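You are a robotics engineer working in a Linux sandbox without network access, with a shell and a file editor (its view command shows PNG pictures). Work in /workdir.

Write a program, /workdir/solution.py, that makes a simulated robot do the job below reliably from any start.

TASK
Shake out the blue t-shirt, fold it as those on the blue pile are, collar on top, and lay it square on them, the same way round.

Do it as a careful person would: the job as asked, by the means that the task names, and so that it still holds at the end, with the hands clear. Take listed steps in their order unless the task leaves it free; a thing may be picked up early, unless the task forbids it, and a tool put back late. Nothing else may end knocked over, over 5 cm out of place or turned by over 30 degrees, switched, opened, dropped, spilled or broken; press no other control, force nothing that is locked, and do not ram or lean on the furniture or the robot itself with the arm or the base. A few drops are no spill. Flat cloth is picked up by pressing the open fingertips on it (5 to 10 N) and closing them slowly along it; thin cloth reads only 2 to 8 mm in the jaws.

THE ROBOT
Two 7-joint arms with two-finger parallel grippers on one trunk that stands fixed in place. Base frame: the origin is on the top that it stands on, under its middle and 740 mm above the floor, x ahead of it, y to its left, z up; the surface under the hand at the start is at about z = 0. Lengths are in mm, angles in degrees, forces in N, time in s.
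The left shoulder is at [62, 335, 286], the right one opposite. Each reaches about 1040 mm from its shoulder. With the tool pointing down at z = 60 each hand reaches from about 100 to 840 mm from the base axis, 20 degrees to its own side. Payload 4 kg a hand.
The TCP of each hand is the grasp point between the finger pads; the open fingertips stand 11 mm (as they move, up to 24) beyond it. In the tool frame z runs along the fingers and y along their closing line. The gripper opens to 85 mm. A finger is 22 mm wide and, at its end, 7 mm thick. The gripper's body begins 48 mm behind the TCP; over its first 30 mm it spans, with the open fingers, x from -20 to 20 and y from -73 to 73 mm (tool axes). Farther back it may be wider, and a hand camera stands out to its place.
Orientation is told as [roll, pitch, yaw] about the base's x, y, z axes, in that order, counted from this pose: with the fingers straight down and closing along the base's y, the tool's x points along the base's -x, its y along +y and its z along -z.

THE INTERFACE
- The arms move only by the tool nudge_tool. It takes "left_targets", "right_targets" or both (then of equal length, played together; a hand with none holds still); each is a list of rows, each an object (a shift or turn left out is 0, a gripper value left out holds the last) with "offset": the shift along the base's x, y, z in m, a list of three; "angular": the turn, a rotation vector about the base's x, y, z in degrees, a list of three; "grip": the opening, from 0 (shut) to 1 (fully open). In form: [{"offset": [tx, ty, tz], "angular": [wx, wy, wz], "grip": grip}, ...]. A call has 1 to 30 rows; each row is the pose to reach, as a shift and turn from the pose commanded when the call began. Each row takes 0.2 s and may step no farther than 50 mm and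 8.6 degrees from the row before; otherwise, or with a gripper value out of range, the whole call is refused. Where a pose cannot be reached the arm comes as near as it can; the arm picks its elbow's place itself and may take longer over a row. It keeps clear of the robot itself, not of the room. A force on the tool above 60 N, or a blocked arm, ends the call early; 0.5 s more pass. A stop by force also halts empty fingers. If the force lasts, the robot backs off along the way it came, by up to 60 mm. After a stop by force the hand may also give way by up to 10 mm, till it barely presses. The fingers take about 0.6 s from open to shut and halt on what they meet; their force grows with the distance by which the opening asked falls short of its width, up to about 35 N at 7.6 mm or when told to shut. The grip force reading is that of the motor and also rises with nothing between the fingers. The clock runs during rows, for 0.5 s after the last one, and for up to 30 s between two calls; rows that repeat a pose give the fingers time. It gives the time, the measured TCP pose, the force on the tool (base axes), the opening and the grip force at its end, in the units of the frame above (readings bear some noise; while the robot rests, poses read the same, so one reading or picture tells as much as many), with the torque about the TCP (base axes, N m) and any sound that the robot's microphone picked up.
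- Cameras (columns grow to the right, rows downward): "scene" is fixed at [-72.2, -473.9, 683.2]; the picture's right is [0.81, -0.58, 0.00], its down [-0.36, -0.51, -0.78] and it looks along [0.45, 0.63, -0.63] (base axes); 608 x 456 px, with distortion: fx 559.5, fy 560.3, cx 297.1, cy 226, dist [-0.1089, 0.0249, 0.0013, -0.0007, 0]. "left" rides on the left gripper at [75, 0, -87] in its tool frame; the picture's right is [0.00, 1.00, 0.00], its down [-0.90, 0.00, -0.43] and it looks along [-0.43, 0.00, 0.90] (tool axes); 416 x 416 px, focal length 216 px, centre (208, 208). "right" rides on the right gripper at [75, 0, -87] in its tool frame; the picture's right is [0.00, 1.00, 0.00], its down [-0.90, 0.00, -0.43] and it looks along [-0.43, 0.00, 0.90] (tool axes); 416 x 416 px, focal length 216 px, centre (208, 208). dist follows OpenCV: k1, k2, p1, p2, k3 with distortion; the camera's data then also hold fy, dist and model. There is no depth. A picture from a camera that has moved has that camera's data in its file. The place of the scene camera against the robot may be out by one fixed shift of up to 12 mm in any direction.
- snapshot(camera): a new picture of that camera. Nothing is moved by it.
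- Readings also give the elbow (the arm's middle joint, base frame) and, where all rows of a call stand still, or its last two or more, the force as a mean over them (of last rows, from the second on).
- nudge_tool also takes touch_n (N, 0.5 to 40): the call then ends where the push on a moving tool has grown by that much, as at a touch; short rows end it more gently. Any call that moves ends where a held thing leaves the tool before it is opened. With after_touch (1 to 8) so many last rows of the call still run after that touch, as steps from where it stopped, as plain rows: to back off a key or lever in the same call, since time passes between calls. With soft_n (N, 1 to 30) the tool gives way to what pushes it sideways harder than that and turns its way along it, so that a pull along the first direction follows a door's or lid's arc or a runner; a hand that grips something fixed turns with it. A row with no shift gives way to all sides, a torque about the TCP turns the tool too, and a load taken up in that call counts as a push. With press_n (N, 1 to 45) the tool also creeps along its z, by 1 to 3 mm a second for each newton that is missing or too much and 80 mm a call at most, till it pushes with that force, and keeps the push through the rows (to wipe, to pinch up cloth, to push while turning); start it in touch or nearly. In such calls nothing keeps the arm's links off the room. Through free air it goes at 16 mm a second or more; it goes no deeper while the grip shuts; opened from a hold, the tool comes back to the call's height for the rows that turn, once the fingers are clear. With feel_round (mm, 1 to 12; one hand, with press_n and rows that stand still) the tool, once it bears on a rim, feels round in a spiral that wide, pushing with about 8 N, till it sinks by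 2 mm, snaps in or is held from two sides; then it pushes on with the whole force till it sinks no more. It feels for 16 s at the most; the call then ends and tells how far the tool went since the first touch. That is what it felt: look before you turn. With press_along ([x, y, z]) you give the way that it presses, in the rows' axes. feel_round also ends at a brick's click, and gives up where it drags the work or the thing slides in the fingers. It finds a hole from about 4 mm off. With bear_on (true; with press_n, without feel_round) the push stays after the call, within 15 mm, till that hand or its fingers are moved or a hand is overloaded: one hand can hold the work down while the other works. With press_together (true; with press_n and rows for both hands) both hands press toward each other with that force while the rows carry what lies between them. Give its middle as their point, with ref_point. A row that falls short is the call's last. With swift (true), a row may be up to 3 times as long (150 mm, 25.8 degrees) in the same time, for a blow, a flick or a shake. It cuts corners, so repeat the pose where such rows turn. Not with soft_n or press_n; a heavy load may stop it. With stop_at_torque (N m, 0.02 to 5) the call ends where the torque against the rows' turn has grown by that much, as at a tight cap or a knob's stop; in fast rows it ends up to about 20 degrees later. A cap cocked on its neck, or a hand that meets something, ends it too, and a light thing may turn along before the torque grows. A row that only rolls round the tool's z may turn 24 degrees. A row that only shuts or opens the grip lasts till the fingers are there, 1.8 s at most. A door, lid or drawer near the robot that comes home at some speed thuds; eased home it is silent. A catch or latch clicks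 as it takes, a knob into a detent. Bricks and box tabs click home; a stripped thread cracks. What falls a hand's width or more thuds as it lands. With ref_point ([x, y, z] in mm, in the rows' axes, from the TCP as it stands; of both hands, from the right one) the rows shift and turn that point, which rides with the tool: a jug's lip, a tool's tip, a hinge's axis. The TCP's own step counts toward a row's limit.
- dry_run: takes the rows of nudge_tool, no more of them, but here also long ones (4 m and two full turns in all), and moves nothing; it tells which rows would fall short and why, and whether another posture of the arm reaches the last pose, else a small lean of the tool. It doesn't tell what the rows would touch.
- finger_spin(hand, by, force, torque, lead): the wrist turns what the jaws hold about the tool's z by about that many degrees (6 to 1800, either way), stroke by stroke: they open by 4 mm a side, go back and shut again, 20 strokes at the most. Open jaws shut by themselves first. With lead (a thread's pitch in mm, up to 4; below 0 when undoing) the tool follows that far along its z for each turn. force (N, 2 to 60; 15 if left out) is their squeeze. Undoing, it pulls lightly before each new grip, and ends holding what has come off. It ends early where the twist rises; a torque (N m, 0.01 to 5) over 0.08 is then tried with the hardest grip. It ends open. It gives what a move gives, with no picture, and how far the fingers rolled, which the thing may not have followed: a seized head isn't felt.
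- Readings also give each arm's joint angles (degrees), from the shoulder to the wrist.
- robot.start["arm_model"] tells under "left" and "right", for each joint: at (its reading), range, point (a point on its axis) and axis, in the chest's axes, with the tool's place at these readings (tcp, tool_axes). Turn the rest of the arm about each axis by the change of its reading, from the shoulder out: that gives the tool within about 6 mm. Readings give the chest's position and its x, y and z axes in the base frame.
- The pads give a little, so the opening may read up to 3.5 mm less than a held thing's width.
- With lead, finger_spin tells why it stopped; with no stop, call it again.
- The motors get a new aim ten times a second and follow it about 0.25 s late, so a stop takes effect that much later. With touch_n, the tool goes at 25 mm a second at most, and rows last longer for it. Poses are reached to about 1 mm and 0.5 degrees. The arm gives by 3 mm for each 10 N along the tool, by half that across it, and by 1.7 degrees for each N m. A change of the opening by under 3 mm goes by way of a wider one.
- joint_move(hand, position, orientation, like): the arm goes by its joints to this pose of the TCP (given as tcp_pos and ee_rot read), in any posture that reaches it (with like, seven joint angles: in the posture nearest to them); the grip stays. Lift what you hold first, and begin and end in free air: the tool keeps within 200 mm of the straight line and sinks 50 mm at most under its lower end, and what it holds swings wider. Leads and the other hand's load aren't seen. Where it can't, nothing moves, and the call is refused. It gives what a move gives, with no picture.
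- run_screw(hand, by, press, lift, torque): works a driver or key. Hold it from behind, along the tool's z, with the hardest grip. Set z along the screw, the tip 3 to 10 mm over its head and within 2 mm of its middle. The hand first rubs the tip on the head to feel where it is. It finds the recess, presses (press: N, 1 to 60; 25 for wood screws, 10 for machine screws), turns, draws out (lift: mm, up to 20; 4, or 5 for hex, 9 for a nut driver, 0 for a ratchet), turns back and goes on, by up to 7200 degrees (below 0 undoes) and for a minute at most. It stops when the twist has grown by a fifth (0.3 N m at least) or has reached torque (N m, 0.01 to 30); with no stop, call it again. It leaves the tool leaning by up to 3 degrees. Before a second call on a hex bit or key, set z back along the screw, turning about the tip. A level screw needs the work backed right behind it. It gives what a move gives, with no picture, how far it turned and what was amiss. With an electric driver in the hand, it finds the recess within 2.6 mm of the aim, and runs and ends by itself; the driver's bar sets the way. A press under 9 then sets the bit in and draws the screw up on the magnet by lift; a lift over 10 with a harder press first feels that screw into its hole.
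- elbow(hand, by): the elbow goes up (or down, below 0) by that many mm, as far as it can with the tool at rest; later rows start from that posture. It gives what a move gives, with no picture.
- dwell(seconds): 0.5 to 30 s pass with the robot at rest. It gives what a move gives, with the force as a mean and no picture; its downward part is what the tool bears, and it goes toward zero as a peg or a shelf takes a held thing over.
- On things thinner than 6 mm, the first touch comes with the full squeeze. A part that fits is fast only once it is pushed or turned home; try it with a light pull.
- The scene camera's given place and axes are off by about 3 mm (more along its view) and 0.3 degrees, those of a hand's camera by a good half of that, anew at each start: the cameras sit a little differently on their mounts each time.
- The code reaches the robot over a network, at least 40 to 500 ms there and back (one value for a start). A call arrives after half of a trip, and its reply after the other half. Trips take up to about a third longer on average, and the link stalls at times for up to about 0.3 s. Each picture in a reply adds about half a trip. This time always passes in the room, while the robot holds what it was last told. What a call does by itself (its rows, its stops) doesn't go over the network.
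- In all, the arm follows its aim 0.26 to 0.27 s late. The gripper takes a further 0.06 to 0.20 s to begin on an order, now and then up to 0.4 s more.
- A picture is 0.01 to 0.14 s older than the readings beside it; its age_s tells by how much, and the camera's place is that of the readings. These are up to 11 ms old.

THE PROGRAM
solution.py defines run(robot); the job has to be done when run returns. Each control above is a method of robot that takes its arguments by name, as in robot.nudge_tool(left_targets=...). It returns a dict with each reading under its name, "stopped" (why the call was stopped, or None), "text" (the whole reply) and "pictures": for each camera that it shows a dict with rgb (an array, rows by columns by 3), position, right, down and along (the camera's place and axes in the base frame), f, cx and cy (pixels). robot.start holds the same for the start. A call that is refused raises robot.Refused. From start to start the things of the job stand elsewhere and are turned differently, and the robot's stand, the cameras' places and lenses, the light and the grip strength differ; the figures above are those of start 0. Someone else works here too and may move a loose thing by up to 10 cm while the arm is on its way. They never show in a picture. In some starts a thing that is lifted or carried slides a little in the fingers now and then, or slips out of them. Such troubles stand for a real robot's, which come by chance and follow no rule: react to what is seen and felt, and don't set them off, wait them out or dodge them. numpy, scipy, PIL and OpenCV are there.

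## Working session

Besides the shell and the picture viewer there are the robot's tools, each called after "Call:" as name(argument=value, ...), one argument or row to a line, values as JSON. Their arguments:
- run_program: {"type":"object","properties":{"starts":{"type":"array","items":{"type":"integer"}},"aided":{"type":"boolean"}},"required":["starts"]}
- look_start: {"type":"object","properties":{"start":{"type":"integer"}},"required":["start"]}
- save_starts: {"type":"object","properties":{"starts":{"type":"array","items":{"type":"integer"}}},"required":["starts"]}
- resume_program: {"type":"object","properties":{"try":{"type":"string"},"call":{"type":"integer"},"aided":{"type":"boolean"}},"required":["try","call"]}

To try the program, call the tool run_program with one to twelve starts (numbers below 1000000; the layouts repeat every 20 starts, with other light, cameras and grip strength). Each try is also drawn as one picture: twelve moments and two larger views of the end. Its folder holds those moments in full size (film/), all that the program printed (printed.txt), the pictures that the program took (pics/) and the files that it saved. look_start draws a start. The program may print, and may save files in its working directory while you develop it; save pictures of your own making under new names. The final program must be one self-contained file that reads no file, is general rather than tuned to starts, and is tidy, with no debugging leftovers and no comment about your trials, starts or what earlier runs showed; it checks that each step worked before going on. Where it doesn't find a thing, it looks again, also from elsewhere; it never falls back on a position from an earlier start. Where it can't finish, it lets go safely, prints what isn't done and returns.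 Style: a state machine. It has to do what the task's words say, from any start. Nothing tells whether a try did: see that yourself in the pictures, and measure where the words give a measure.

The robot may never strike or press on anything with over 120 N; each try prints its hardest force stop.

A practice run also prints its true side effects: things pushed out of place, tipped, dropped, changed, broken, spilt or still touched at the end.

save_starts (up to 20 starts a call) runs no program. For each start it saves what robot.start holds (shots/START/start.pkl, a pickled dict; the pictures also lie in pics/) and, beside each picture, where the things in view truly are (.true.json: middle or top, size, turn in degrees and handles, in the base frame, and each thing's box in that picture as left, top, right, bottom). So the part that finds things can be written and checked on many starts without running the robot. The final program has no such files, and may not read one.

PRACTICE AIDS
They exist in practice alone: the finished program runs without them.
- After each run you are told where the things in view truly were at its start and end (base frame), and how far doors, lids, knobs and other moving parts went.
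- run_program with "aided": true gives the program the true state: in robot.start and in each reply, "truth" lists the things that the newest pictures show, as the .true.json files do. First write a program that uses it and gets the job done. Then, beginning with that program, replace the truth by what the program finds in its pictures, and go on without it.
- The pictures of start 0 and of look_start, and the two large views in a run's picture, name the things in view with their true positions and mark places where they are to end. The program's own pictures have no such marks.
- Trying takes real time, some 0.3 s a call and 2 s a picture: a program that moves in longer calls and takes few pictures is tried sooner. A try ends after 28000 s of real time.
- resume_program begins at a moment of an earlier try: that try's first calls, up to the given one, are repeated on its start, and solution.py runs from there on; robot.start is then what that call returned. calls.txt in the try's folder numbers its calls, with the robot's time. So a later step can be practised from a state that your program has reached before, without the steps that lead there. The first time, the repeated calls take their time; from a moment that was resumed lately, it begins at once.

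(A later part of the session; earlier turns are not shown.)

```bash
cd /workdir && cat src/p3_task.py
```

```text
# ---------------------------------------------------------------- planning

PILE_TOP = 42.0
SHOULDER = 120.0        # from the shirt's middle to where a shoulder is held
HALF_FOLD = 210.0       # from the collar to the fold across
BITE = 26.0             # from the cloth's edge to the inner finger
TIP_BITE = 18.0         # from a corner of the cloth to the middle of the fingers
JAWS = 30.0             # the opening with which a pinch begins
DRAG = 40.0             # how far the free end is drawn over the table in laying out
FOOT = 50.0             # how far the robot's foot stands out toward the wall
X_AXIS, Y_AXIS = np.eye(2)


class Grip:
    """A pinch: the spot where the fingers meet and the line along which they close.

    With sweep, closing points out over an edge: the inner finger keeps its place and the outer
    one, set lower by tilt, sweeps the edge to it.
    """

    def __init__(self, spot, closing, sweep=False, height=4.0, jaws=JAWS, tilt=0.0):
        self.spot, self.closing, self.height, self.jaws = spot, unit(closing), height, jaws
        self.start = spot + self.closing * (jaws / 2 if sweep else 7)
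        self.lean = tilt * self.closing

    def yaws(self, hand, wall, play):
        """The yaws at which a hand has room for this pinch, the easiest first, with their costs."""
        found = []
        for offset, turns in itertools.product(play, range(-2, 3)):
            yaw = wrap(heading(self.closing) - 90, 180) + offset + 180 * turns
            if ROLL[1] < SIDE[hand] * yaw < ROLL[2]:
                poses = np.array([[*self.start, self.height, *(self.lean + lean * direction(yaw)), yaw]
                                  for lean in range(-49, 50, 7)])
                _, room, strain = arm_balls(hand, poses, wall)
                cost = tightness(room) + strain + (poses[:, 3:5] ** 2).sum(1) / 25 ** 2
                if room.max() > 2:
                    found.append((cost.min() + abs(offset) / 12 + abs(SIDE[hand] * yaw - 50) / 200, yaw))
        return sorted(found)[:3]


class Hold:
    """A planned pinch of one hand or both, and the way on from it."""

    def __init__(self, grips, route):
        self.grips, self.cost = grips, route.cost
        self.down, self.onward = route.steps[0], route.steps[1:]
        self.yaws = {hand: pose[5] for hand, pose in self.down.items()}


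def line_heading(spots):
    """The heading from the right hand's spot to the left hand's."""
    return 90 + wrap(heading(spots['left'] - spots['right']) - 90)


def pair(middle, angle, width, height, yaws, lean=(0, 0)):
    """Spots of both hands on a line through middle that heads from the right hand to the left."""
    return {hand: (*(middle + direction(angle) * SIDE[hand] * width / 2), height, yaws[hand], *lean)
            for hand in HANDS}


def lift_way(spots, yaws, end):
    """The way from two pinched spots up to the spots in end."""
    def figures(places, height, turns):
        return np.r_[(places['left'] + places['right']) / 2, line_heading(places),
                     length(places['left'] - places['right']), [turns[hand] for hand in HANDS], height]
    first = figures(spots, 130, yaws) - [0, 0, 0, 10, 0, 0, 0]
    last = figures({h: np.array(end[h][:2]) for h in HANDS}, end['left'][2], {h: end[h][3] for h in HANDS})
    steps = [first + (last - first) * np.r_[[part] * 6, min(1, 1.4 * part)] for part in np.linspace(0, 1, 5)]
    return [pair(k[:2], k[2], k[3], k[6], dict(zip(HANDS, k[4:6]))) for k in steps]


def fold_way(grips, yaws, point, outward, height, lean):
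    """The way that turns the pinched spots over the line through point, square to outward.

    A hand that closes slantwise to that line turns as the cloth does, so as not to twist it.
    """
    way = []
    for slope in (25, 55, 90, 125, 155, 180):
        (run, rise), part = direction(slope), slope / 180
        spots = {}
        for hand, grip in grips.items():
            radius = (grip.spot - point) @ outward
            turn = 2 * wrap(heading(outward) - heading(grip.closing))
            spots[hand] = (*(grip.spot - outward * (radius * (1 - run) - 8 * part)),
                           0.85 * radius * rise + 6 + (height - 6) * part,
                           yaws[hand] + turn * (1 - run) / 2, *(-outward * lean * part))
        way.append(spots)
    return way


class Lay:
    """How cloth that hangs from both hands is drawn out on the table.

    Its free end comes to lie at tail, after it was drawn on by drag; the hands go toward ahead,
    with angle as the heading from the right one to the left.
    """
    CURVE = ((1.16, -0.05, 0), (1.06, -0.05, 0), (0.97, 0.04, 0.1), (0.9, 0.19, 0.2), (0.79, 0.36, 0.3),
             (0.53, 0.69, 0.4), (0.26, 0.9, 0.5), (0.09, 0.985, 0.65), (0.03, 1, 1))

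    def __init__(self, tail, ahead, angle, hanging, drag):
        self.tail, self.ahead, self.angle, self.hanging, self.drag = tail, ahead, angle, hanging, drag

    def way(self, width, yaws):
        return [pair(self.tail + self.ahead * (run * self.hanging + (part - 1) * self.drag), self.angle, width,
                     rise * self.hanging, yaws) for rise, run, part in self.CURVE]


class End:
    """The hem or the shoulders of a spread shirt, with a pinch for each side (1, -1) of it."""

    def __init__(self, name, grips, width, v):
        self.name, self.grips, self.width = name, grips, width
        self.hanging = HEM[1] - v - BITE + 4


def hem_end(shape, down):
    corners = shape.end_corners(down)
    if not 225 < length(corners[1] - corners[-1]) < 345:
        return None
    grips = {sign: Grip(corner - sign * 12 * perp(down) - (BITE - 3) * down, down, True)
             for sign, corner in corners.items()}
    return End('hem', grips, 2 * HEM[0] - 28, 0)


def shoulder_end(match):
    for u in (SHOULDER, SHOULDER - 12, SHOULDER - 24):
        tops = {sign: match.top(sign * u) for sign in (1, -1)}
        grips = {sign: Grip(match.place([sign * u, top + BITE]), -match.down, True) for sign, top in tops.items()}
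        if max(tops.values()) < 85 and all(lookup(match.shape.distance, grip.spot) < -6 for grip in grips.values()):
            return End('shoulders', grips, 2 * SHOULDER, np.interp(u, *TOP_EDGE.T))
    return None


class EndHold:
    """Both hands at one end of the shirt, to lift it, shake it over middle and lay it out anew."""

    def __init__(self, end, left_sign, lay, middle):
        self.end, self.width, self.lay, self.middle = end.name, end.width, lay, middle
        self.grips = {hand: end.grips[left_sign * SIDE[hand]] for hand in HANDS}
        self.spots = {hand: grip.spot for hand, grip in self.grips.items()}

    def turned(self, yaws):
        return {hand: yaws[hand] + self.lay.angle - line_heading(self.spots) for hand in HANDS}

    def hang(self, width, yaws):
        return pair(self.middle, self.lay.angle, width, self.lay.hanging + 60, self.turned(yaws))

    def lift(self, yaws):
        width = min(self.width, length(self.spots['left'] - self.spots['right'])) - 10
        return lift_way(self.spots, yaws, self.hang(width, yaws))

    def draw(self, width, yaws):
        return self.lay.way(width, self.turned(yaws))

    def whole_way(self, _, yaws):
        return self.lift(yaws) + self.draw(self.width, yaws)


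class Hands:
    """What the hands do to cloth."""

    def __init__(self, robot):
        self.arms = Arms(robot)
        self.holder = None

    def plan(self, choices, onward=None, play=()):
        """The easiest of the choices, each {hand: Grip}; onward(grips, yaws) gives the way on.

        Where there is no room for any, the fingers may close askew by one of the angles in play.
        """
        wall = self.arms.wall
        start = {hand: self.arms.pose[hand] if hand == self.holder else parked(hand) for hand in HANDS}
        for offsets in ((0,), (0, *play)):
            begun = []
            for grips in choices:
                for picks in itertools.product(*(grip.yaws(hand, wall, offsets) for hand, grip in grips.items())):
                    yaws = {hand: yaw for hand, (_, yaw) in zip(grips, picks)}
                    route = Route(start, wall).add(
                        {hand: (*g.start, g.height, yaws[hand], *g.lean) for hand, g in grips.items()}, level=True)
                    route.cost += sum(cost for cost, _ in picks)
                    begun.append((route, grips, yaws))
            holds = []
            for route, grips, yaws in sorted(begun, key=lambda b: b[0].cost):
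                for spots in onward(grips, yaws) if onward else ():
                    if route.room >= 0:
                        route.add(spots)
                if route.room >= 0:
                    holds.append(Hold(grips, route))
                if len(holds) == 3:
                    break
            if holds:
                return min(holds, key=lambda hold: hold.cost)
        return None

    def pinch(self, hold):
        """Press the open fingertips on the cloth and close them slowly along it."""
        arms, grips = self.arms, hold.grips
        jaws = max(grip.jaws for grip in grips.values())
        above, near = ({hand: pose + [0, 0, up, 0, 0, 0] for hand, pose in hold.down.items()} for up in (110, 5))
        idle = {hand: parked(hand) for hand in HANDS if hand not in grips and hand != self.holder}
        arms.travel({**above, **idle}, jaws, [near])
        shut = np.r_[0, 0, 0, np.linspace(0, 1, 7), 1]
        sweep = {hand: np.r_[grip.spot - grip.start + 0.6 * perp(grip.closing), 0, 0, 0, 0]
                 for hand, grip in grips.items()}
        arms.play([{hand: arms.pose[hand] + part * sweep[hand] for hand in grips} for part in shut],
                  jaws * (1 - shut), press_n=6, press_along=[0, 0, -1])
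        self.check_hold(grips)

    def check_hold(self, hands=HANDS):
        for hand in hands:
            if not self.arms.holds(hand):
                raise Mishap(f'the {hand} hand has no cloth')

    def follow(self, way, **options):
        route = Route(self.arms.pose, self.arms.wall).extend(way)
        if route.room < -12:
            raise Mishap('the arms have no room for the move')
        return self.arms.move(route.steps, **options)

    def shake(self, hands):
        self.arms.play([self.arms.shifted(hands, [0, 0, -85 * part]) for part in (1, 0, 1, 0, 0)], swift=True)
        self.check_hold(hands)

    def stretch(self, spots):
        """Move the hands apart toward spots till the cloth is taut, and give their distance then."""
        self.follow([spots], stride=15, touch_n=2.2, may_stop=True)
        self.check_hold()
        return length(self.arms.pose['left'][:3] - self.arms.pose['right'][:3])

    def draw(self, way):
        """Let the hanging cloth come to rest where way begins, and draw it out."""
        self.follow(way[:1], stride=35)
        self.follow(way[1:], stride=35)
        self.check_hold()

    def stroke_out(self, hands, ahead):
        """Open, and stroke the pinched edge out ahead on the way up."""
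        arms = self.arms
        stroke = ((5, 0), (10, 0), (15, 0), (15, 0), (15, 0), (27, 1), (39, 3), (41, 18), (25, 55), (10, 92), (0, 130))
        for scale in (1, 0.5, 0):
            rows = [arms.shifted(hands, np.r_[ahead * on * scale, up]) for on, up in stroke]
            if arms.room_along(rows[7::3]) > 0:
                break
        arms.play(rows, np.minimum(np.arange(1, 12) * JAWS / 3 + 3, JAWS))

    def slip_out(self):
        """Open both hands a little and draw them back along their fingers, then up."""
        arms = self.arms
        backs = {hand: orientation(arms.pose[hand]).apply([0, 0, 1]) for hand in HANDS}
        path = ((0, 0), (0, 0), (0, 0), (0, 0), (8, 0), (20, 0), (34, 2), (40, 25), (40, 60), (40, 100))
        for scale in (1, 0.5, 0):
            rows = [{hand: arms.pose[hand] + np.r_[backs[hand] * back * [scale, scale, 1] + [0, 0, up], 0, 0, 0]
                     for hand in HANDS} for back, up in path]
            if arms.room_along(rows[6::3]) > 0:
                break
        arms.play(rows, [12, 18, 20, 20, 20, 22, 26, JAWS, JAWS, JAWS])

    def release(self, hands):
        """Lower what the hands may hold, open them and lift them clear, as far as that can be done."""
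        arms = self.arms
        for hand in hands:
            height = arms.pose[hand][2]
            low = min(height, 100) if arms.holds(hand) and not self.holder else height
            for level, opening in ((low, None), (low, 45), (max(low, 140), 45)):
                try:
                    arms.move([arms.shifted([hand], [0, 0, level - arms.pose[hand][2]])], opening)
                except (Mishap, arms.robot.Refused):
                    pass


# ---------------------------------------------------------------- the job

MOST_ROUNDS = 36
MOST_LAYS = 8           # before the shirt is taken up as a heap again
MOST_PLACINGS = 3


class Job:
    """A state machine: each state does one step, checks it and returns the next state."""

    def __init__(self, robot):
        self.robot = robot
        self.hands = Hands(robot)
        self.arms = self.hands.arms
        self.pile = self.table = self.shape = self.body = None
        self.hold = self.end_hold = None
        self.held = None            # what the shirt was last laid down by: 'corners', 'hem' or 'shoulders'
        self.down = None            # the way from its collar to its hem that this should have given
        self.folded = []            # the sides that are folded in
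        self.rounds = self.retries = self.drags = self.lays = self.flat_lays = self.placings = 0
        self.undone = 'the shirt is not folded and not on the pile'

    def run(self):
        state = self.prepare
        while state:
            try:
                state = state()
            except (Mishap, self.robot.Refused) as trouble:
                print(f'{state.__name__}: {trouble}')
                state = self.recover
        print(f'Not done: {self.undone}.' if self.undone else 'The folded shirt lies square on the pile.')

    # -------- looking

    def pictures(self, hands, shift):
        poses = {hand: np.array([295.0 + shift[0], SIDE[hand] * 175 + shift[1], 455, 0, 0, 0]) for hand in hands}
        self.arms.travel(poses, 85)
        pictures = [self.robot.snapshot(camera=hand)['pictures'][hand] for hand in hands]
        for hand in hands:
            self.arms.unwind(hand, alone=len(hands) == 1)
        return pictures

    def beside_pile(self):
        return Shape(self.table.cloth() & (1 - paint(self.pile.outline(24))))

    def look(self, hands=HANDS, shift=(0, 0)):
        """Find the wall, the pile and the shirt from above. True if the shirt is seen beside the pile."""
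        pictures = self.pictures(hands, shift)
        self.table, top = Plan(pictures, 3), Plan(pictures, PILE_TOP - 3)
        stacks = find_stacks(top)
        if self.pile:
            stacks = [s for s in stacks if length(s.centre - self.pile.centre) < 125
                      and abs(wrap(s.angle - self.pile.angle)) < 35 and self.beside_pile().area > 20000]
< truncated lines 324-398 >
...in[0] > FOOT + 10
                and sleeves_out and collar_out and body.error < 7 and body.shortfall() < 2 + 0.4 * self.flat_lays
                and all(self.plan_side_fold(sign) for sign in (1, -1)))

    # -------- from a heap to a spread shirt

    def pick_up(self):
        """Pinch an outlying corner of the shirt with one hand."""
        shape = self.shape
        spots = [(place + TIP_BITE * inward, inward, angle / 30) for place, inward, angle in shape.corners()]
        spots += [(place + 30 * unit(shape.centre - place), shape.centre - place, 7) for place in resample(shape.edge, 10)]
        holds = [(self.hands.plan([{hand: Grip(spot, perp(inward), height=8, jaws=42)}], play=(-45, 45, 90)),
                  cost - length(spot - shape.centre) / 50 + (hand == 'right'))
                 for spot, inward, cost in spots if self.off_pile(spot) for hand in HANDS]
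        holds = sorted(((hold.cost + cost, hold) for hold, cost in holds if hold), key=lambda h: h[0])
        if not holds:
            self.undone = 'the shirt lies out of reach'
            return None
        hold = holds[int(self.rounds) // 3 % min(3, len(holds))][1]
        self.hands.pinch(hold)
        self.hands.holder, = hold.grips
        self.drags = self.lays = 0
        return self.hang_and_drag

    def hang_and_drag(self):
        """Shake the shirt from one hand and draw it out on the table, so that its lowest point trails."""
        arms, hand = self.arms, self.hands.holder
        x, edge = arms.wall - 200, self.pile_edge()
        first, last = (edge + 70, edge + 560) if hand == 'left' else (edge + 530, edge + 60)
        start, yaw = arms.pose[hand], SIDE[hand] * 45
        clear = np.r_[np.clip(start[0], 190, x + 60), start[1], max(start[2], 170), start[5]]
        if length(arms.pose[other(hand)] - parked(other(hand))) > 20:
            arms.travel({other(hand): parked(other(hand))})
        self.hands.follow({hand: spot} for spot in np.linspace(clear, [x, first, 535, yaw], 4))
        self.hands.shake([hand])
        self.hands.follow({hand: spot} for spot in np.linspace([x, first, 480, yaw], [x, last, 16, yaw], 5))
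        self.hands.check_hold([hand])
        self.drags += 1
        return self.take_tail

    def take_tail(self):
        """Pinch the trailing tip with the free hand."""
        holder = self.hands.holder
        hand, held = other(holder), self.arms.pose[holder][:2]
        if not self.look([hand], (0, np.clip(held[1] + SIDE[hand] * 420, -200, 300) - SIDE[hand] * 175)):
            raise Mishap('the shirt is not in view')
        reach = np.linalg.norm(self.shape.edge - held, axis=1)
        far = self.shape.edge[np.argmax(reach)]
        tips = [c for c in self.shape.corners() if length(c[0] - held) > reach.max() - 45]
        tips = sorted(tips, key=lambda c: 0.5 * c[2] - length(c[0] - held)) + [(far, unit(held - far), 180)]
        grips = [Grip(place + (TIP_BITE + 5 * self.retries) * inward, perp(inward), height=5) for place, inward, _ in tips]
        holds = (self.hands.plan([{hand: grip}], play=(-30, 30, 90)) for grip in grips if self.off_pile(grip.spot))
        hold = next(filter(None, holds), None)
        if not hold:
            raise Mishap('the trailing tip is out of reach')
        self.hands.pinch(hold)
        if self.drags >= 4 or (self.drags >= 2 and reach.max() > 390):
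            self.hands.holder = None
            return self.spread
        self.hands.holder = hand
        self.hands.stroke_out([holder], np.zeros(2))
        return self.hang_and_drag

    def spread(self):
        """Stretch the shirt between two of its corners, shake it and lay it down."""
        arms, hands = self.arms, self.hands
        spots, yaws = ({hand: arms.pose[hand][part] for hand in HANDS} for part in (slice(2), 5))
        turn = 90 - line_heading(spots)
        turned = {hand: SIDE[hand] * np.clip(SIDE[hand] * (yaws[hand] + turn), 10, 200) for hand in HANDS}
        middle = np.array([arms.wall - 250, self.pile_edge() + 290])

        def hang(width):
            return pair(middle, 90, width, 440, turned)
        hands.follow(lift_way(spots, yaws, hang(max(length(spots['left'] - spots['right']) - 10, 210))))
        width = hands.stretch(hang(530)) - 14
        hands.follow([hang(width)])
        hands.shake(HANDS)
        hanging = 380 if width < 380 else 300
        tail = np.array([arms.wall - 65 - hanging, middle[1]])
        hands.draw(Lay(tail, X_AXIS, 90, hanging, np.clip(tail[0] - 115, -25, 50)).way(width, turned))
        hands.stroke_out(HANDS, 0.3 * X_AXIS)
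        self.held, self.down = ('hem', X_AXIS) if 230 < width < 286 else ('corners', None)
        return self.survey

    def take_corners(self):
        self.hands.pinch(self.hold)
        return self.spread

    def plan_next_corner(self):
        """Plan to hold the corner that hung lowest and the more pointed end of the edge that was held."""
        shape = self.shape
        corners = shape.corners(115)
        if not corners:
            return False
        place, inward, _ = min(corners, key=lambda c: c[0][0] + c[2] / 2)
        low = Grip(place + TIP_BITE * inward, perp(inward))
        tips = [(shape.outermost(sign * Y_AXIS), -sign * Y_AXIS) for sign in (1, -1)]
        for tip, inward in sorted(tips, key=lambda t: (np.linalg.norm(shape.edge - t[0], axis=1) < 110).sum()):
            end = Grip(tip + TIP_BITE * inward, perp(inward))
            if self.off_pile(end.spot) and end.spot[0] > low.spot[0] + 90:
                grips = dict(zip(HANDS, sorted((low, end), key=lambda grip: -grip.spot[1])))
                self.hold = self.hands.plan([grips], play=(-30, 30))
                if self.hold:
                    return True
        return False

    # -------- laying it out flat

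    def lays_for(self, end, sideways):
        """The ways to lay the shirt out from one end, each with the place at which it is shaken."""
        wall, edge = self.arms.wall, self.pile_edge()
        if sideways:
            x, y = min(wall - 215, 370), edge + 65
            middle = np.array([x, y + HEM[1] / 2])
            return [(Lay(np.array([x, y + HEM[1]]), -Y_AXIS, 180, end.hanging, DRAG), middle),
                    (Lay(np.array([x, y]), Y_AXIS, 0, end.hanging, DRAG), middle)]
        collar, y = (min(wall, 650) + FOOT - HEM[1]) / 2, max(edge + 260, 30)
        if end.name == 'hem':
            lay = Lay(np.array([collar, y]), X_AXIS, 90, end.hanging, np.clip(collar - FOOT - 40, 0, DRAG))
        else:
            hem = min(collar + HEM[1], max(wall - 85, FOOT + HEM[1] + 22))
            lay = Lay(np.array([hem, y]), -X_AXIS, 90, end.hanging, np.clip(wall - 62 - hem, 0, DRAG))
        return [(lay, np.array([wall - 210, y]))]

    def plan_lay_out(self, ends):
        """Plan to lay the shirt face down. Where the hands would cross for that, it first turns by a quarter."""
        left_sign = -1 if self.face_up() else 1
        for end, sideways in itertools.product(ends, (False, True)):
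            holds = [EndHold(end, -left_sign if sideways else left_sign, *lay) for lay in self.lays_for(end, sideways)]
            for hold in sorted(holds, key=lambda hold: abs(line_heading(hold.spots) - hold.lay.angle)):
                if abs(line_heading(hold.spots) - 90) < 115 and all(map(self.off_pile, hold.spots.values())):
                    self.end_hold, self.hold = hold, self.hands.plan([hold.grips], hold.whole_way, (-25, 25))
                    if self.hold:
                        return True
        return False

    def lay_out(self):
        """Lift the shirt by one end, stretch and shake it, and draw it out flat."""
        hands, plan, yaws = self.hands, self.end_hold, self.hold.yaws
        hands.pinch(self.hold)
        hands.follow(plan.lift(yaws))
        width = hands.stretch(plan.hang(plan.width + 30, yaws)) - 12
        hands.follow([plan.hang(width, yaws)])
        hands.shake(HANDS)
        hands.draw(plan.draw(width, yaws))
        hands.stroke_out(HANDS, plan.lay.ahead)
        self.held, self.down = plan.end, plan.lay.ahead * (1 if plan.end == 'hem' else -1)
        return self.survey

    # -------- folding

    def turn_over(self, hold):
        if not hold:
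            raise Mishap('the arms have no room for the fold')
        self.hands.pinch(hold)
        self.arms.move(hold.onward, stride=25)
        self.hands.check_hold()

    def see_fold(self):
        if not self.find_shirt():
            raise Mishap('the shirt is not in view')

    def plan_side_fold(self, sign):
        body = self.body
        outward = sign * body.across
        tip = self.shape.outermost(unit(outward - 0.15 * body.down), body.place([sign * 200, 110]), 110)
        sleeve = Grip(tip - BITE * outward + 4 * body.down, outward, True)
        hem = Grip(self.shape.end_corners(body.down)[sign] - (BITE - 5) * outward - 10 * body.down, outward, True)
        point = body.place([sign * SIDE_FOLD, 0])
        return self.hands.plan([{hand: sleeve, other(hand): hem} for hand in HANDS],
                               lambda grips, yaws: fold_way(grips, yaws, point, outward, 20, 40), (-25, 25))

    def fold_side(self):
        """Fold one side, with its sleeve, onto the back."""
        sign = -1 if self.folded else 1
        self.turn_over(self.plan_side_fold(sign))
        self.hands.slip_out()
        self.see_fold()
        self.folded.append(sign)
        self.body = match_body(self.shape, self.body.down, self.folded)
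        spans = self.body.own(self.shape.edge)[:, 0]
        if self.body.error > 8 or any((sign * spans).max() > SIDE_FOLD + 24 for sign in self.folded):
            print('The side fold is not neat.')
            return self.choose
        return self.fold_in_half if len(self.folded) == 2 else self.fold_side

    def fold_in_half(self):
        """Fold the hem over to the collar, holding its two corners."""
        body, corners = self.body, self.shape.end_corners(self.body.down)
        point = body.place([0, HALF_FOLD])

        def grip(sign, slant):
            return Grip(corners[sign] - 20 * (body.down + sign * body.across),
                        direction(heading(body.down) + sign * slant), True, height=8, jaws=38, tilt=8)
        choices = [{hand: grip(SIDE[hand], slant) for hand in HANDS} for slant in (45, 33, 57)]
        holds = (self.hands.plan([grips], lambda grips, yaws: fold_way(grips, yaws, point, body.down, 28, 0))
                 for grips in choices)
        self.turn_over(next(filter(None, holds), None))
        self.hands.stroke_out(HANDS, -0.5 * body.down)
        self.see_fold()
        (left, near), (right, far) = (end(body.own(self.shape.edge), axis=0) for end in (np.min, np.max))
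        if abs(near) > 18 or abs(far - FOLDED[0] - 3) > 25 or right - left > FOLDED[1] + 38:
            print('The fold across is not neat.')
            return self.choose
        return self.place

    # -------- onto the pile

    def place(self):
        """Carry the folded shirt by its fold, and draw it onto the pile from the collar's end."""
        pile, body, bite = self.pile, self.body, 34.0
        us, vs = body.own(self.shape.edge).T
        sides = {hand: SIDE[hand] * ((SIDE[hand] * us[vs > vs.max() - 70]).max() - 20) for hand in HANDS}
        fold = np.mean([vs[np.abs(us - side) < 8].max() for side in sides.values()])
        grips = {hand: Grip(body.place([side, fold - bite]), body.down, True, height=16, jaws=48, tilt=7)
                 for hand, side in sides.items()}
        spots = {hand: grip.spot for hand, grip in grips.items()}
        width, hanging = length(spots['left'] - spots['right']), fold - bite
        ahead = -direction(pile.angle)
        tail = pile.centre - ahead * fold / 2

        def way(_, yaws):
            turned = {hand: yaws[hand] + wrap(pile.angle + 90 - line_heading(spots)) for hand in HANDS}
            lift = [{hand: (*(spots[hand] - body.down * on), up, yaws[hand]) for hand in HANDS}
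                    for on, up in ((20, 90), (70, 190), (90, PILE_TOP + hanging + 40))]
            return lift + [pair(tail + ahead * on, pile.angle + 90, width, PILE_TOP + up, turned, ahead * lean)
                           for on, up, lean in ((-20, hanging + 40, 0), (-20, hanging - 22, 0), (25, hanging - 30, 0),
                                                (90, 115, 5), (hanging - 25, 55, 10), (hanging, 24, 15))]
        hold = self.hands.plan([grips], way, (-25, 25))
        if not hold:
            raise Mishap('the arms have no room to carry the shirt')
        self.hands.pinch(hold)
        self.placings += 1
        self.arms.move(hold.onward[:4], stride=30)
        self.hands.check_hold()
        self.arms.move(hold.onward[4:], stride=22)
        self.hands.slip_out()
        return self.check

    def check(self):
        """See whether the shirt lies on the pile as it should."""
        pile = self.pile
        self.top = top = Plan(self.pictures(HANDS, (20, -120)), PILE_TOP + 16)
        stacks = [s for s in find_stacks(top) if length(s.centre - pile.centre) < 60]
        heap = Shape(top.cloth() & paint(pile.outline(90)))
        overhang = -min(cv2.pointPolygonTest(pile.outline().astype(np.float32), tuple(p), True) for p in heap.edge)
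        if not stacks:
            self.undone = 'the shirt does not lie on the pile with its collar and print on top'
        elif length(stacks[0].centre - pile.centre) > 22 or abs(wrap(stacks[0].angle - pile.angle)) > 8 or overhang > 30:
            self.undone = 'the shirt does not lie square on the pile'
        else:
            self.undone = None
        return self.take_back if self.undone and self.placings < MOST_PLACINGS else None

    def take_back(self):
        """Lift the shirt off the pile, to fold it anew."""
        print(f'To be done again: {self.undone}.')
        spot = self.pile.centre - direction(self.pile.angle) * 40
        hold = self.hands.plan([{'right': Grip(spot, Y_AXIS, height=PILE_TOP + 25, jaws=50)}], play=(-45, 45, 90))
        if not hold:
            return None
        self.hands.pinch(hold)
        self.hands.holder, self.drags = 'right', 0
        self.hands.follow([{'right': (*spot, 400, hold.yaws['right'])}])
        return self.hang_and_drag

    def recover(self):
        """Get the hands free and up again; one that still has a good hold of the shirt keeps it."""
        arms, hands = self.arms, self.hands
        self.held = self.down = None
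        self.rounds += 0.5
        self.retries += 1
        holding = [hand for hand in HANDS if arms.holds(hand) and (hand == hands.holder or arms.pose[hand][2] > 120)]
        hands.holder = holding[0] if holding and self.retries < 3 else None
        hands.release([hand for hand in HANDS if hand != hands.holder])
        if hands.holder:
            self.drags = min(self.drags, 1)
            return self.hang_and_drag
        return self.survey


def run(robot):
    Job(robot).run()
```

```bash
cd /workdir && sed -n 318,402p src/p3_task.py
```

```text
        pictures = self.pictures(hands, shift)
        self.table, top = Plan(pictures, 3), Plan(pictures, PILE_TOP - 3)
        stacks = find_stacks(top)
        if self.pile:
            stacks = [s for s in stacks if length(s.centre - self.pile.centre) < 125
                      and abs(wrap(s.angle - self.pile.angle)) < 35 and self.beside_pile().area > 20000]
        if stacks:
            self.pile = min(stacks, key=lambda s: lookup(top.blue, resample(s.outline(22), 80)).mean())
        if self.pile and np.isinf(self.arms.wall):
            self.arms.wall = self.table.wall(self.pile.outline(15)[:, 0].max()) or np.inf
        if np.isinf(self.arms.wall):
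            return False
        self.shape = self.beside_pile()
        return self.shape.area > 11000

    def find_shirt(self):
        return any(self.look(shift=shift) for shift in ((0, 0), (-70, 120), (-40, -130), (60, 40)))

    def pile_edge(self):
        return max(self.pile.outline()[:, 1].max(), -230.0)

    def off_pile(self, spot):
        return cv2.pointPolygonTest(self.pile.outline().astype(np.float32), tuple(spot), True) < -36

    def face_up(self):
        return (self.table.pale & (self.shape.distance < -6)).sum() * CELL ** 2 > 2000

    # -------- choosing the next step

    def prepare(self):
        for hand in HANDS:
            self.arms.unwind(hand)
        return self.survey

    def survey(self):
        self.rounds += 1
        if self.rounds > MOST_ROUNDS:
            return None
        if self.find_shirt():
            self.retries = 0
            return self.choose
        if self.placings:
            return self.check
        self.undone = 'the shirt or the pile was not found'
        return None

    def choose(self):
        """Choose the step that brings the shirt nearer to lying flat, face down, its collar to the robot."""
        held, down = self.held, self.down
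        self.held, self.down, self.folded = None, None, []
        self.undone = 'the shirt is not folded and not on the pile'
        self.body = match_body(self.shape, down)
        if self.ready_to_fold():
            return self.fold_side
        self.flat_lays += self.body.error < 7 and not self.face_up()
        self.lays += 1
        if self.lays <= MOST_LAYS and self.shape.area > 55000:
            if self.plan_lay_out([end for end in self.free_ends(held, down) if end]):
                return self.lay_out
            if held == 'corners' and self.plan_next_corner():
                return self.take_corners
        return self.pick_up

    def free_ends(self, held, down):
        """The ends that the shirt can be taken by, the better one first."""
        shape, body = self.shape, self.body
        if body.error < (8 if down is None else 14):
            ends = [hem_end(shape, body.down), shoulder_end(body)]
            return (ends[::-1] if held == 'hem' else ends)[:2 if body.error < 9 else 1]
        collar = match_collar(shape)
        if collar.error < 3.7 and (held != 'corners' or 25 < abs(heading(collar.down)) < 100):
            return [shoulder_end(collar)]
        return [hem_end(shape, -X_AXIS)] if shape.has_square_end(-X_AXIS) else []

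    def ready_to_fold(self):
        """The demands on flatness ease with each further laying out."""
        body = self.body
        spans = body.own(self.shape.edge)[:, 0]
        sleeves_out = min(spans.max(), -spans.min()) > 170 or self.flat_lays > 6
        collar_out = body.collar_error() < 3.4 + 0.3 * self.flat_lays
        return (not self.face_up() and abs(heading(body.down)) < 20 and body.origin[0] > FOOT + 10
                and sleeves_out and collar_out and body.error < 7 and body.shortfall() < 2 + 0.4 * self.flat_lays
                and all(self.plan_side_fold(sign) for sign in (1, -1)))

    # -------- from a heap to a spread shirt
```

```bash
cd /workdir && cat src/p2_vision.py; cat dev/half.py; cat dev/t4.py; cat dev/v4.py dev/hook.py; cat dev/fakes.sh
```

```text
# ---------------------------------------------------------------- seeing

CELL = 2.0
ORIGIN = np.array([-180.0, -580.0])
GRID_X, GRID_Y = np.meshgrid(np.arange(ORIGIN[0], 760, CELL),
                             np.arange(ORIGIN[1], 700, CELL), indexing='ij')

# The part of a hand camera's picture that the open fingers leave free.
PAST_FINGERS = cv2.fillPoly(np.zeros((416, 416), np.uint8), [np.array(
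    [[1, 1], [414, 1], [414, 280], [345, 255], [320, 230], [274, 230], [274, 332],
     [141, 332], [141, 230], [95, 230], [70, 255], [1, 280]])], 1)

# The flat shirt: u across from its middle, v down from the tips of the collar.
TOP_EDGE = np.array([[0, 12], [30, 10], [51, 0], [135, 44], [242, 120]])
HEM = np.array([152.0, 400.0])
SIDE_FOLD = 89.0
FOLDED = np.array([210.0, 180.0])
DOT_SPACING = 57.0
DOTS_TO_MIDDLE = 50.0


def disc(radius):
    size = 2 * int(round(radius / CELL)) + 1
    return cv2.getStructuringElement(cv2.MORPH_ELLIPSE, (size, size))


def lookup(field, points):
    """The values of a gridded field at points given in mm."""
    index = ((points - ORIGIN) / CELL + 0.5).astype(np.intp)
    return field[np.clip(index[..., 0], 0, field.shape[0] - 1),
                 np.clip(index[..., 1], 0, field.shape[1] - 1)]


def paint(polygon):
    corners = np.round((np.asarray(polygon) - ORIGIN) / CELL * 8)[:, ::-1].astype(np.int32)
    return cv2.fillPoly(np.zeros(GRID_X.shape, np.uint8), [corners], 1, shift=3)


def signed_distance(mask):
    """The distance to the edge of a mask, below 0 inside it."""
    outside = cv2.distanceTransform(1 - mask, cv2.DIST_L2, 5)
    inside = cv2.distanceTransform(mask, cv2.DIST_L2, 5)
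    return (outside - inside + mask - 0.5) * CELL


def resample(polygon, count):
    closed = np.vstack([polygon, polygon[:1]])
    run = np.r_[0, np.cumsum(np.linalg.norm(np.diff(closed, axis=0), axis=1))]
    at = np.linspace(0, run[-1], count, endpoint=False)
    return np.c_[np.interp(at, run, closed[:, 0]), np.interp(at, run, closed[:, 1])]


def rectangle(centre, angle, size):
    along = direction(angle)
    return np.array([centre + along * size[0] * a / 2 + perp(along) * size[1] * b / 2
                     for a, b in ((1, 1), (1, -1), (-1, -1), (-1, 1))])


def refine(errors, figures, spread, rounds):
    """The least error near the given figures, and the figures that give it."""
    random = np.random.default_rng(0)
    for k in range(rounds):
        tries = np.vstack([figures, figures + random.normal(size=(110, len(figures))) * spread * 0.72 ** k])
        found = errors(tries)
        figures = tries[np.argmin(found)]
    return float(found.min()), figures


class Plan:
    """Hand camera pictures laid onto one level plane, as seen from above."""

    def __init__(self, pictures, height):
        blue = np.ones(GRID_X.shape, bool)
        nearest = np.full(GRID_X.shape, np.inf)
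        self.rgb = np.zeros(GRID_X.shape + (3,), np.uint8)
        for picture in pictures:
            x, y, z = picture['position']
            dx, dy = (GRID_X - x).astype(np.float32), (GRID_Y - y).astype(np.float32)
            right, down, along = (dx * float(a[0]) + dy * float(a[1]) + float((height - z) * a[2])
                                  for a in (picture['right'], picture['down'], picture['along']))
            scale = float(picture['f']) / np.maximum(along, 1)
            column = right * scale + float(picture['cx'] - 0.5)
            row = down * scale + float(picture['cy'] - 0.5)
            rgb = cv2.remap(self.balanced(picture['rgb']), column, row, cv2.INTER_LINEAR)
            seen = cv2.remap(PAST_FINGERS, column, row, cv2.INTER_NEAREST) > 0
            blue &= (self.blueness(rgb) > 0.23) | ~seen
            distance = np.where(seen, np.hypot(dx, dy), np.inf)
            self.rgb[distance < nearest] = rgb[distance < nearest]
            nearest = np.minimum(nearest, distance)
        self.seen = np.isfinite(nearest)
        self.blue = cv2.morphologyEx((blue & self.seen).astype(np.uint8), cv2.MORPH_OPEN, disc(2))
        red, green = self.rgb[..., 0].astype(int), self.rgb[..., 1].astype(int)
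        self.pale = (red > 110) & (self.blue == 0)
        orange = ((self.blueness(self.rgb) < -0.33) & (red > 1.35 * green)).astype(np.uint8)
        _, _, stats, centres = cv2.connectedComponentsWithStats(cv2.morphologyEx(orange, cv2.MORPH_OPEN, disc(6)))
        self.dots = [centre[::-1] * CELL + ORIGIN for centre, stat in zip(centres[1:], stats[1:])
                     if max(stat[2:4]) * CELL < 42]

    @staticmethod
    def balanced(rgb):
        """The picture, scaled so that the table, which is its brighter half, looks light grey."""
        pixels = rgb[PAST_FINGERS > 0]
        light = pixels.sum(1)
        table = np.median(pixels[light >= np.median(light)], 0)
        return np.clip(rgb * (170 / np.maximum(table, 1)), 0, 255).astype(np.uint8)

    @staticmethod
    def blueness(rgb):
        soft = cv2.GaussianBlur(rgb.astype(np.float32), (0, 0), 0.7)
        return (soft[..., 2] - soft[..., 0]) / (soft[..., 2] + soft[..., 0] + 12)

    def cloth(self):
        """Blue cloth together with its print."""
        near_print = np.zeros(GRID_X.shape, bool)
        for x, y in self.dots:
            near_print |= (GRID_X - x) ** 2 + (GRID_Y - y) ** 2 < 55 ** 2
        bridged = cv2.morphologyEx(self.blue, cv2.MORPH_CLOSE, np.ones((51, 51), np.uint8))
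        joined = cv2.morphologyEx(self.blue | bridged & near_print, cv2.MORPH_CLOSE, disc(2))
        outlines, _ = cv2.findContours(joined, cv2.RETR_EXTERNAL, cv2.CHAIN_APPROX_SIMPLE)
        return cv2.drawContours(np.zeros_like(joined), outlines, -1, 1, -1)

    def wall(self, beyond):
        """The x of the dark line where the table meets the wall."""
        light = np.log(cv2.GaussianBlur(self.rgb.sum(2).astype(np.float32), (0, 0), 1) + 10)
        usable = cv2.erode((self.seen & (self.blue == 0)).astype(np.uint8), disc(8)) > 0
        usable = (usable & (np.abs(GRID_Y - 80) < 330))[2:-2]
        drop = light[:-4] - light[4:]
        xs = GRID_X[2:-2, 0]
        steps = np.array([np.median(d[u]) if x > beyond and u.sum() > 50 else 0
                          for x, d, u in zip(xs, drop, usable)])
        if steps.max() < 0.08:
            return None
        first = int(np.argmax(steps > 0.5 * steps.max()))
        return float(xs[first + np.argmax(steps[first:first + 5])])


class Shape:
    """The largest patch of a mask."""

    def __init__(self, mask):
        outlines, _ = cv2.findContours(mask, cv2.RETR_EXTERNAL, cv2.CHAIN_APPROX_NONE)
        self.area = 0.0
        if not outlines:
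            return
        outline = max(outlines, key=cv2.contourArea)
        self.mask = cv2.drawContours(np.zeros_like(mask), [outline], 0, 1, -1)
        self.area = self.mask.sum() * CELL ** 2
        self.edge = outline[:, 0, ::-1] * CELL + ORIGIN
        self.centre = np.array([GRID_X[self.mask > 0].mean(), GRID_Y[self.mask > 0].mean()])
        self.distance = signed_distance(self.mask)
        self.hull = cv2.convexHull(self.edge.astype(np.float32))

    def corners(self, bluntest=130):
        """Outer corners as (place, inward direction, angle), the sharpest first."""
        back, ahead = (np.roll(self.edge, n, 0) - self.edge for n in (11, -11))
        back /= np.linalg.norm(back, axis=1, keepdims=True) + 1e-9
        ahead /= np.linalg.norm(ahead, axis=1, keepdims=True) + 1e-9
        angles = np.degrees(np.arccos(np.clip((back * ahead).sum(1), -1, 1)))
        found = []
        for i in np.argsort(angles):
            if angles[i] > bluntest:
                break
            place, inward = self.edge[i], unit(back[i] + ahead[i])
            if (lookup(self.mask, place + 8 * inward) and all(length(place - f[0]) > 25 for f in found)
                    and cv2.pointPolygonTest(self.hull, tuple(place), True) < 15):
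                found.append((place, inward, angles[i]))
        return found

    def outermost(self, toward, near=None, radius=np.inf):
        """The point of the edge that lies farthest in a direction."""
        edge = self.edge if near is None else self.edge[np.linalg.norm(self.edge - near, axis=1) < radius]
        if not len(edge):
            return None
        reach = edge @ toward
        return edge[reach > reach.max() - 3].mean(0)

    def end_corners(self, toward):
        """The corners of the end that lies toward a direction, by their side of it (1 or -1)."""
        return {sign: self.outermost(unit(toward + sign * perp(toward))) for sign in (1, -1)}

    def has_square_end(self, toward):
        """Whether that end is as straight and as wide as the hem."""
        first, second = self.end_corners(toward).values()
        line = np.linspace(first, second, 20)
        inward = unit(perp(first - second))
        inside = [line[2:-2] + inward * depth for depth in (50, 100, 150)]
        return (abs(length(first - second) - 2 * HEM[0]) < 35 and np.abs(lookup(self.distance, line)).max() < 14
                and lookup(self.mask, np.array(inside)).mean() > 0.93)


class Match:
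    """The best match of a flat part of the shirt with a shape.

    The figures are the place of the collar's middle and the heading from there to the hem.
    """

    def __init__(self, shape, rim, weights, inner, guesses):
        self.shape, self.rim, self.weights, self.inner = shape, rim, weights, inner
        self.error, figures = min((refine(self.errors, guess, [6, 6, 3], 8)
                                   for guess in guesses[np.argsort(self.errors(guesses))[:10:2]]), key=lambda r: r[0])
        self.origin, self.down = figures[:2], direction(figures[2])
        self.across = perp(self.down)
        self.axes = np.array([self.across, self.down])

    def errors(self, figures):
        down = direction(figures[:, 2]).T[:, None]
        across = down[..., ::-1] * [-1, 1]
        rim, inner = (lookup(self.shape.distance, figures[:, None, :2] + p[:, :1] * across + p[:, 1:] * down)
                      for p in (self.rim, self.inner))
        return np.average(np.minimum(np.abs(rim), 16), 1, self.weights) + np.clip(inner, 0, 20).mean(1)

    def place(self, point):
        return self.origin + np.asarray(point) @ self.axes

    def own(self, places):
        return (places - self.origin) @ self.axes.T

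    def top(self, u):
        """The v at which the cloth begins on a line down the shirt."""
        line = np.c_[np.full(80, u), np.arange(-40, 120, 2)]
        return line[np.argmax(lookup(self.shape.mask, self.place(line))), 1]

    def shortfall(self):
        """How far the cloth falls short of the flat outline, as pleats and tucks make it."""
        return np.maximum(lookup(self.shape.distance, self.place(self.rim)), 0).mean()

    def collar_error(self):
        """How far the neck's outline departs from that of a flat one."""
        return lookup(self.shape.distance, self.place(seam(96))).std()


def seam(reach):
    """Points along the neck and the shoulders."""
    us = np.arange(-reach, reach + 1, 8)
    return np.c_[us, np.interp(np.abs(us), *TOP_EDGE.T)]


def match_collar(shape):
    """Match the neck and the shoulders."""
    edge, rim = shape.edge[::2], seam(136)
    ahead = np.stack([np.roll(edge, -n, 0) for n in range(12, 45)], 1)
    ends = ahead[np.arange(len(edge)), np.argmax(np.linalg.norm(ahead - edge[:, None], axis=2) > 99, 1)]
    guesses = np.vstack([np.c_[(edge + ends) / 2, np.degrees(np.arctan2(*(ends - edge).T[::-1])) + turn]
                         for turn in (90, -90)])
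    chest = np.array(list(itertools.product(range(-90, 91, 30), (50, 90, 130))))
    return Match(shape, rim, np.where(np.abs(rim[:, 0]) < 75, 3, 1), chest, guesses)


def match_body(shape, down=None, folded=()):
    """Match the shirt without its sleeves.

    down is the way from the collar to the hem, if that is roughly known, and folded names the
    sides (1, -1) that are folded in.
    """
    angles = range(0, 360, 6) if down is None else heading(down) + np.arange(-18, 19, 6)
    low, high = (sign * (SIDE_FOLD + 2 if sign in folded else HEM[0]) for sign in (-1, 1))
    neck = seam(128)
    rim = np.vstack([neck[(neck[:, 0] > low) & (neck[:, 0] < high)], np.linspace([low, HEM[1]], [high, HEM[1]], 16)]
                    + [np.linspace([u, 215 if abs(u) == HEM[0] else 40], [u, 385], 16) for u in (low, high)])
    inner = np.array(list(itertools.product(np.linspace(low + 20, high - 20, 5), range(60, 381, 40))))
    guesses = np.array([[*(shape.centre - np.array([(low + high) / 2 + u, v]) @ [perp(direction(a)), direction(a)]), a]
                        for a in angles for u in (-20, 0, 20) for v in (170, 190, 210)])
    return Match(shape, rim, np.ones(len(rim)), inner, guesses)


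class Stack:
    """A folded shirt seen from above: its middle and the heading of its collar."""

    def __init__(self, centre, angle):
        self.centre, self.angle = centre, angle

    def outline(self, margin=0.0):
        return rectangle(self.centre, self.angle, FOLDED + 2 * margin)


def find_stacks(plan):
    """The folded shirts that show their print, with the collar end beyond it."""
    chest = np.array(list(itertools.product(range(65, 120, 8), range(-70, 71, 10))))
    rim = resample(rectangle(np.zeros(2), 0, (66, 118)), 40)
    stacks = []
    for a, b in itertools.permutations(plan.dots, 2):
        middle, along = (a + b) / 2, unit(perp(b - a))
        axes = np.array([along, perp(along)])
        if (abs(length(b - a) - DOT_SPACING) < 9 and lookup(plan.pale, middle + rim @ axes).mean() > 0.7
                and lookup(plan.blue, middle + chest @ axes).mean() > 0.75
                and lookup(plan.blue, middle - chest @ axes).mean() < 0.6):
            stacks.append(Stack(middle + DOTS_TO_MIDDLE * along, heading(along)))
    return stacks


import sys,itertools
exec(''.join(open(f'src/{f}.py').read() for f in ('p0_head','p1_motion','p2_vision','p3_task')))
sys.path.insert(0,'dev'); import kin
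class R:
    start={h+k:v for h in HANDS for k,v in (('_tcp_pos',np.array([295,SIDE[h]*175,478.])),('_ee_rot',[0,0,0]))}
class Stop(Exception): pass
def show(hold,wall,v):
    if not hold: return 'NONE'
    steps=[hold.down]+hold.onward
    if v:
        Q={h:kin.path(h,[(tcp(p),orientation(p)) for p in [np.array([295,SIDE[h]*175,455,0,0,0.]),steps[0][h]+[0,0,110,0,0,0]]+[s[h] for s in steps]],[20,-3,-20,78,0,105,145],n=12)[2:] for h in HANDS}
        for i,s in enumerate(steps):
            B={h:arm_balls(h,s[h][None],wall) for h in HANDS}
            print('   ',*(f"{s[h].round().astype(int).tolist()} r{B[h][1][0]:.0f} s{B[h][2][0]:.1f} q{Q[h][i][0].round().astype(int).tolist()}{'!' if Q[h][i][1]>.01 else ''}" for h in HANDS),'gap',round(float(gaps(B['left'][0],B['right'][0])[0,0])))
    return f"{hold.cost:.0f}/{hold.yaws['left']:.0f}"
def case(wall,x,y,a,py=-265,v=False):
    J=Job(R); J.arms.wall=wall; J.pile=Stack(np.array([wall-220.,py]),1.)
    d=direction(a); o=np.array([x,y])-400*d; ax=np.array([perp(d),d])
    J.shape=Shape(paint(o+np.array([[0,12],[51,0],[90,20],[90,402],[-90,402],[-90,20],[-51,0]])@ax)); J.body=match_body(J.shape,d,[1,-1])
    out=[]
    def grab(hold): out.append(show(hold,wall,v)); raise Stop
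    J.turn_over=grab; J.hands.pinch=grab
    try: J.fold_in_half()
    except Stop: pass
    J.shape=Shape(paint(o+np.array([[0,12],[51,0],[90,20],[90,213],[-90,213],[-90,20],[-51,0]])@ax))
    try: J.place()
    except Stop: pass
    except Mishap: out.append('NOPLACE')
    return out
if __name__=='__main__':
    case(525,498,85,0,v=True); case(625,548,85,0,v=True)
    for wall,xs in ((525,(470,485,498,510)),(575,(490,525,550)),(625,(510,550,580))):
        for x in xs: print(wall,x,[ ' '.join(case(wall,x,y,a,py)) for y,py in ((30,-365),(95,-265)) for a in (-7,0,7)])

import time
ROLL=[125,-90,300]
class Stop(Exception): pass
def run(robot):
    J=Job(robot); A=J.arms; A.wall=525; J.pile=Stack(np.array([305,-265.]),1.)
    def say(t): print(t,*(f"{A.pose[h].round().astype(int).tolist()} q{np.round(A.reply[h+'_joint angles']).astype(int).tolist()}" for h in HANDS),A.reply['t'],flush=True)
    def over(hold):
        if not hold: print('NONE'); raise Stop
        print('cost',hold.cost,{h:p.round().tolist() for h,p in hold.down.items()})
        above,near=({h:p+[0,0,up,0,0,0] for h,p in hold.down.items()} for up in (110,8))
        A.travel(above,38,[near]); say('down')
        for i in (0,2,4):
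            A.move([{h:np.r_[p[:2],max(p[2],85),p[3:]] for h,p in s.items()} for s in hold.onward[i:i+2]],stride=25); say('  on')
        raise Stop
    J.turn_over=over
    for roll,x,y,a in (([125,-90,300],490,95,0),([185,200,330],490,95,0),([185,200,330],502,95,4),([125,-90,300],502,30,-4),([185,200,330],502,30,-4)):
        ROLL[:]=roll; print(roll,x,y,a)
        d=direction(a); o=np.array([x,y])-400*d; ax=np.array([perp(d),d])
        J.shape=Shape(paint(o+np.array([[0,12],[51,0],[90,20],[90,402],[-90,402],[-90,20],[-51,0]])@ax)); J.body=match_body(J.shape,d,[1,-1])
        try: J.fold_in_half()
        except Stop: pass
        except Mishap as e: print('MISHAP',e); say('  at')
        try:
            A.move([A.shifted(HANDS,[0,0,90])])
            A.travel({h:np.array([295.0,SIDE[h]*175,455,0,0,0]) for h in HANDS}); say('look')
        except Mishap as e: print('MISHAP',e); say('  at')
        for h in HANDS: A.unwind(h)
        A.travel({h:np.array([295.0,SIDE[h]*175,455,0,0,0]) for h in HANDS}); say('look')

LIMIT=520; MISHAPS=5
SHOT_STATES=('fold_in_half','place')
def variant():
    note('VARIANT',K,time.ctime())

# ======== development hook
import time, os, pickle, functools, traceback
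def note(*a):
    with open('log.txt','a') as fh: print(*a,file=fh)
K=int(os.getcwd().split('start')[-1].split('_')[0]) if 'start' in os.getcwd() else 0
CUR={'state':'','n':0,'k':0,'w':time.time(),'cpu':time.process_time(),'job':None}
class Spy:
    def __init__(s,r): s.r=r; s.start=r.start; s.Refused=r.Refused
    def __getattr__(s,name):
        def call(**kw):
            cpu=time.process_time()-CUR['cpu']; w=time.time()
            try: l=getattr(s.r,name)(**kw)
            except s.Refused as e:
                note('REFUSED',name,e); raise
            CUR['n']+=1; CUR['cpu']=time.process_time()
            if name=='snapshot': return l
            if l.get('t',0)>LIMIT: raise SystemExit
            if name=='dry_run': note('   dry',l['text'][:600]); return l
            f=lambda v:' '.join(f'{a:.0f}' for a in v)
            n=len(kw.get('left_targets',kw.get('right_targets',[])))
            o=f"{CUR['n']} [{CUR['state']}] {name[:5]}{n}{''.join(k[0].upper() for k in ('press_n','touch_n','swift') if k in kw)} t={l['t']} w={time.time()-w:.0f} c={cpu:.1f}"
            for h in HANDS:
                o+=f" | {h[0].upper()} {f(l[h+'_tcp_pos'])} r {f(l[h+'_ee_rot'])} F {f(l[h+'_force'])} o={l[h+'_opening']} q {f(l[h+'_joint angles'])}"
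            extra=[x for x in l['text'].split('\n') if x and not x.startswith(('t:','left_','right_','chest','stopped')) and 'joints allow' not in x]
            note(o+(' STOP '+l['stopped'][:130] if l['stopped'] else '')+''.join('\n   !! '+x[:300] for x in extra))
            return l
        return call
def wrapm(cls,name,before=None,after=None):
    f=getattr(cls,name)
    @functools.wraps(f)
    def g(s,*a,**k):
        if before: before(s,*a,**k)
        try: r=f(s,*a,**k)
        except Mishap as e: note('MISHAP in',name,e) if not hasattr(e,'n') else 0; e.n=1; raise
        if after: after(s,r,*a,**k)
        return r
    setattr(cls,name,g)
def flush_pic():
    if 'im' in CUR: cv2.imwrite(f"o{CUR['k']}.png",CUR['im'])
def label(t):
    if 'im' in CUR:
        CUR['row']+=1; cv2.putText(CUR['im'],t,(112,22+14*CUR['row']+40),0,.42,(0,0,255),1); flush_pic()
def after_pictures(s,r,*a,**k):
    CUR['k']+=1; CUR['row']=0; placed=CUR['state']=='check'
    pickle.dump(dict(pictures=r,pose=s.arms.pose,done='placed' if placed else s.held,down=s.down,state=CUR['state'],holder=s.hands.holder,wall=s.arms.wall,n=CUR['n'],pile=s.pile and (s.pile.centre,s.pile.angle)),open(f"look{CUR['k']}.pkl",'wb'))
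    CUR['im']=canvas(Plan(r,58 if placed else 3)); flush_pic()
def after_look(s,r,*a,**k):
    if s.pile: poly(CUR['im'],s.pile.outline(),(0,255,0))
    note('LOOK',CUR['k'],'call',CUR['n'],'wall',s.arms.wall,'pile',s.pile and (s.pile.centre.round(),round(s.pile.angle,1)),'area',s.shape and s.shape.area)
    flush_pic()
def after_check(s,r):
    st=find_stacks(s.top); poly(CUR['im'],s.pile.outline(),(0,255,0)); flush_pic()
    heap=Shape(s.top.cloth()&paint(s.pile.outline(90)))
    over=-min(cv2.pointPolygonTest(s.pile.outline().astype(np.float32),tuple(p),True) for p in heap.edge)
    note('LOOK',CUR['k'],'call',CUR['n'],'CHECK',[((t.centre-s.pile.centre).round().tolist(),round(t.angle-s.pile.angle,1)) for t in st],'over',round(over),s.undone)
def before_pinch(s,hold):
    note('PINCH cost',round(hold.cost,1),{h:p.round().tolist() for h,p in hold.down.items()})
    if 'im' in CUR:
        for h,g in hold.grips.items():
            d=direction(hold.down[h][5]+90)
            poly(CUR['im'],[g.start-d*g.jaws/2,g.start+d*g.jaws/2],(0,255,255) if h=='left' else (255,0,255),False)
        flush_pic()
def entering(name):
    def f(s,*a,**k):
        CUR['state']=name; note('==',name,*([s.end_hold.end,s.end_hold.lay.angle] if name=='lay_out' else []))
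        if name not in('survey','choose'): label(name)
    return f
def shots(*cams):
    def f(s,*a,**k):
        if CUR['state'] in SHOT_STATES:
            for c in cams: s.arms.robot.snapshot(camera=c)
    return f
def after_match(s,r,*a):
    note('MATCH',len(s.rim),round(s.error,1),'short',round(float(s.shortfall()),1),'neck',round(float(s.collar_error()),1),s.origin.round(),round(heading(s.down),1))
    if 'im' in CUR and s.error<(3.7 if len(s.rim)<50 else 10):
        for p in s.place(s.rim): cv2.circle(CUR['im'],px(p),1,(0,255,255),-1)
        label(f'match {s.error:.1f}')
wrapm(Match,'__init__',after=after_match); wrapm(Job,'pictures',after=after_pictures); wrapm(Job,'check',after=after_check)
wrapm(Job,'look',after=after_look); wrapm(Hands,'pinch',before_pinch)
wrapm(Hands,'check_hold',after=shots('scene'))
wrapm(Hands,'slip_out',before=shots('left','right'))
def count(s):
    CUR['m']=CUR.get('m',0)+1
    if CUR['m']>MISHAPS: raise SystemExit
wrapm(Job,'recover',count)
for _n in 'prepare survey choose pick_up hang_and_drag take_tail take_corners spread lay_out fold_side fold_in_half place check take_back recover'.split(): wrapm(Job,_n,entering(_n))
def run(robot):
    variant()
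    job=Job(Spy(robot)); CUR['job']=job
    try:
        if 'resume' in globals(): resume(job)
        job.run()
    except SystemExit: note('LIMIT')
    except Exception:
        note(traceback.format_exc()); raise
#!/bin/bash
cd /workdir; rm -rf fake; 
for px in 305 355 405; do for py in -265 -365; do echo $px $py 1 up 0 242; echo $px $py -1 up 1 190; done; done | xargs -P2 -L1 python dev/fake.py > /tmp/fake.out 2>&1
for d in fake/*; do echo "$d: $(grep -E '^(== [^sc]|== sp|MISHAP|Trace|   tight|PINCH)' $d/log.txt | sed -E 's/== //; s/PINCH cost ([0-9.]+).*/(\1)/; s/(tight -?[0-9]+).*/\1/' | tr '\n' ' ' | cut -c1-420)"; done; sort /tmp/fake.out | uniq -c
```

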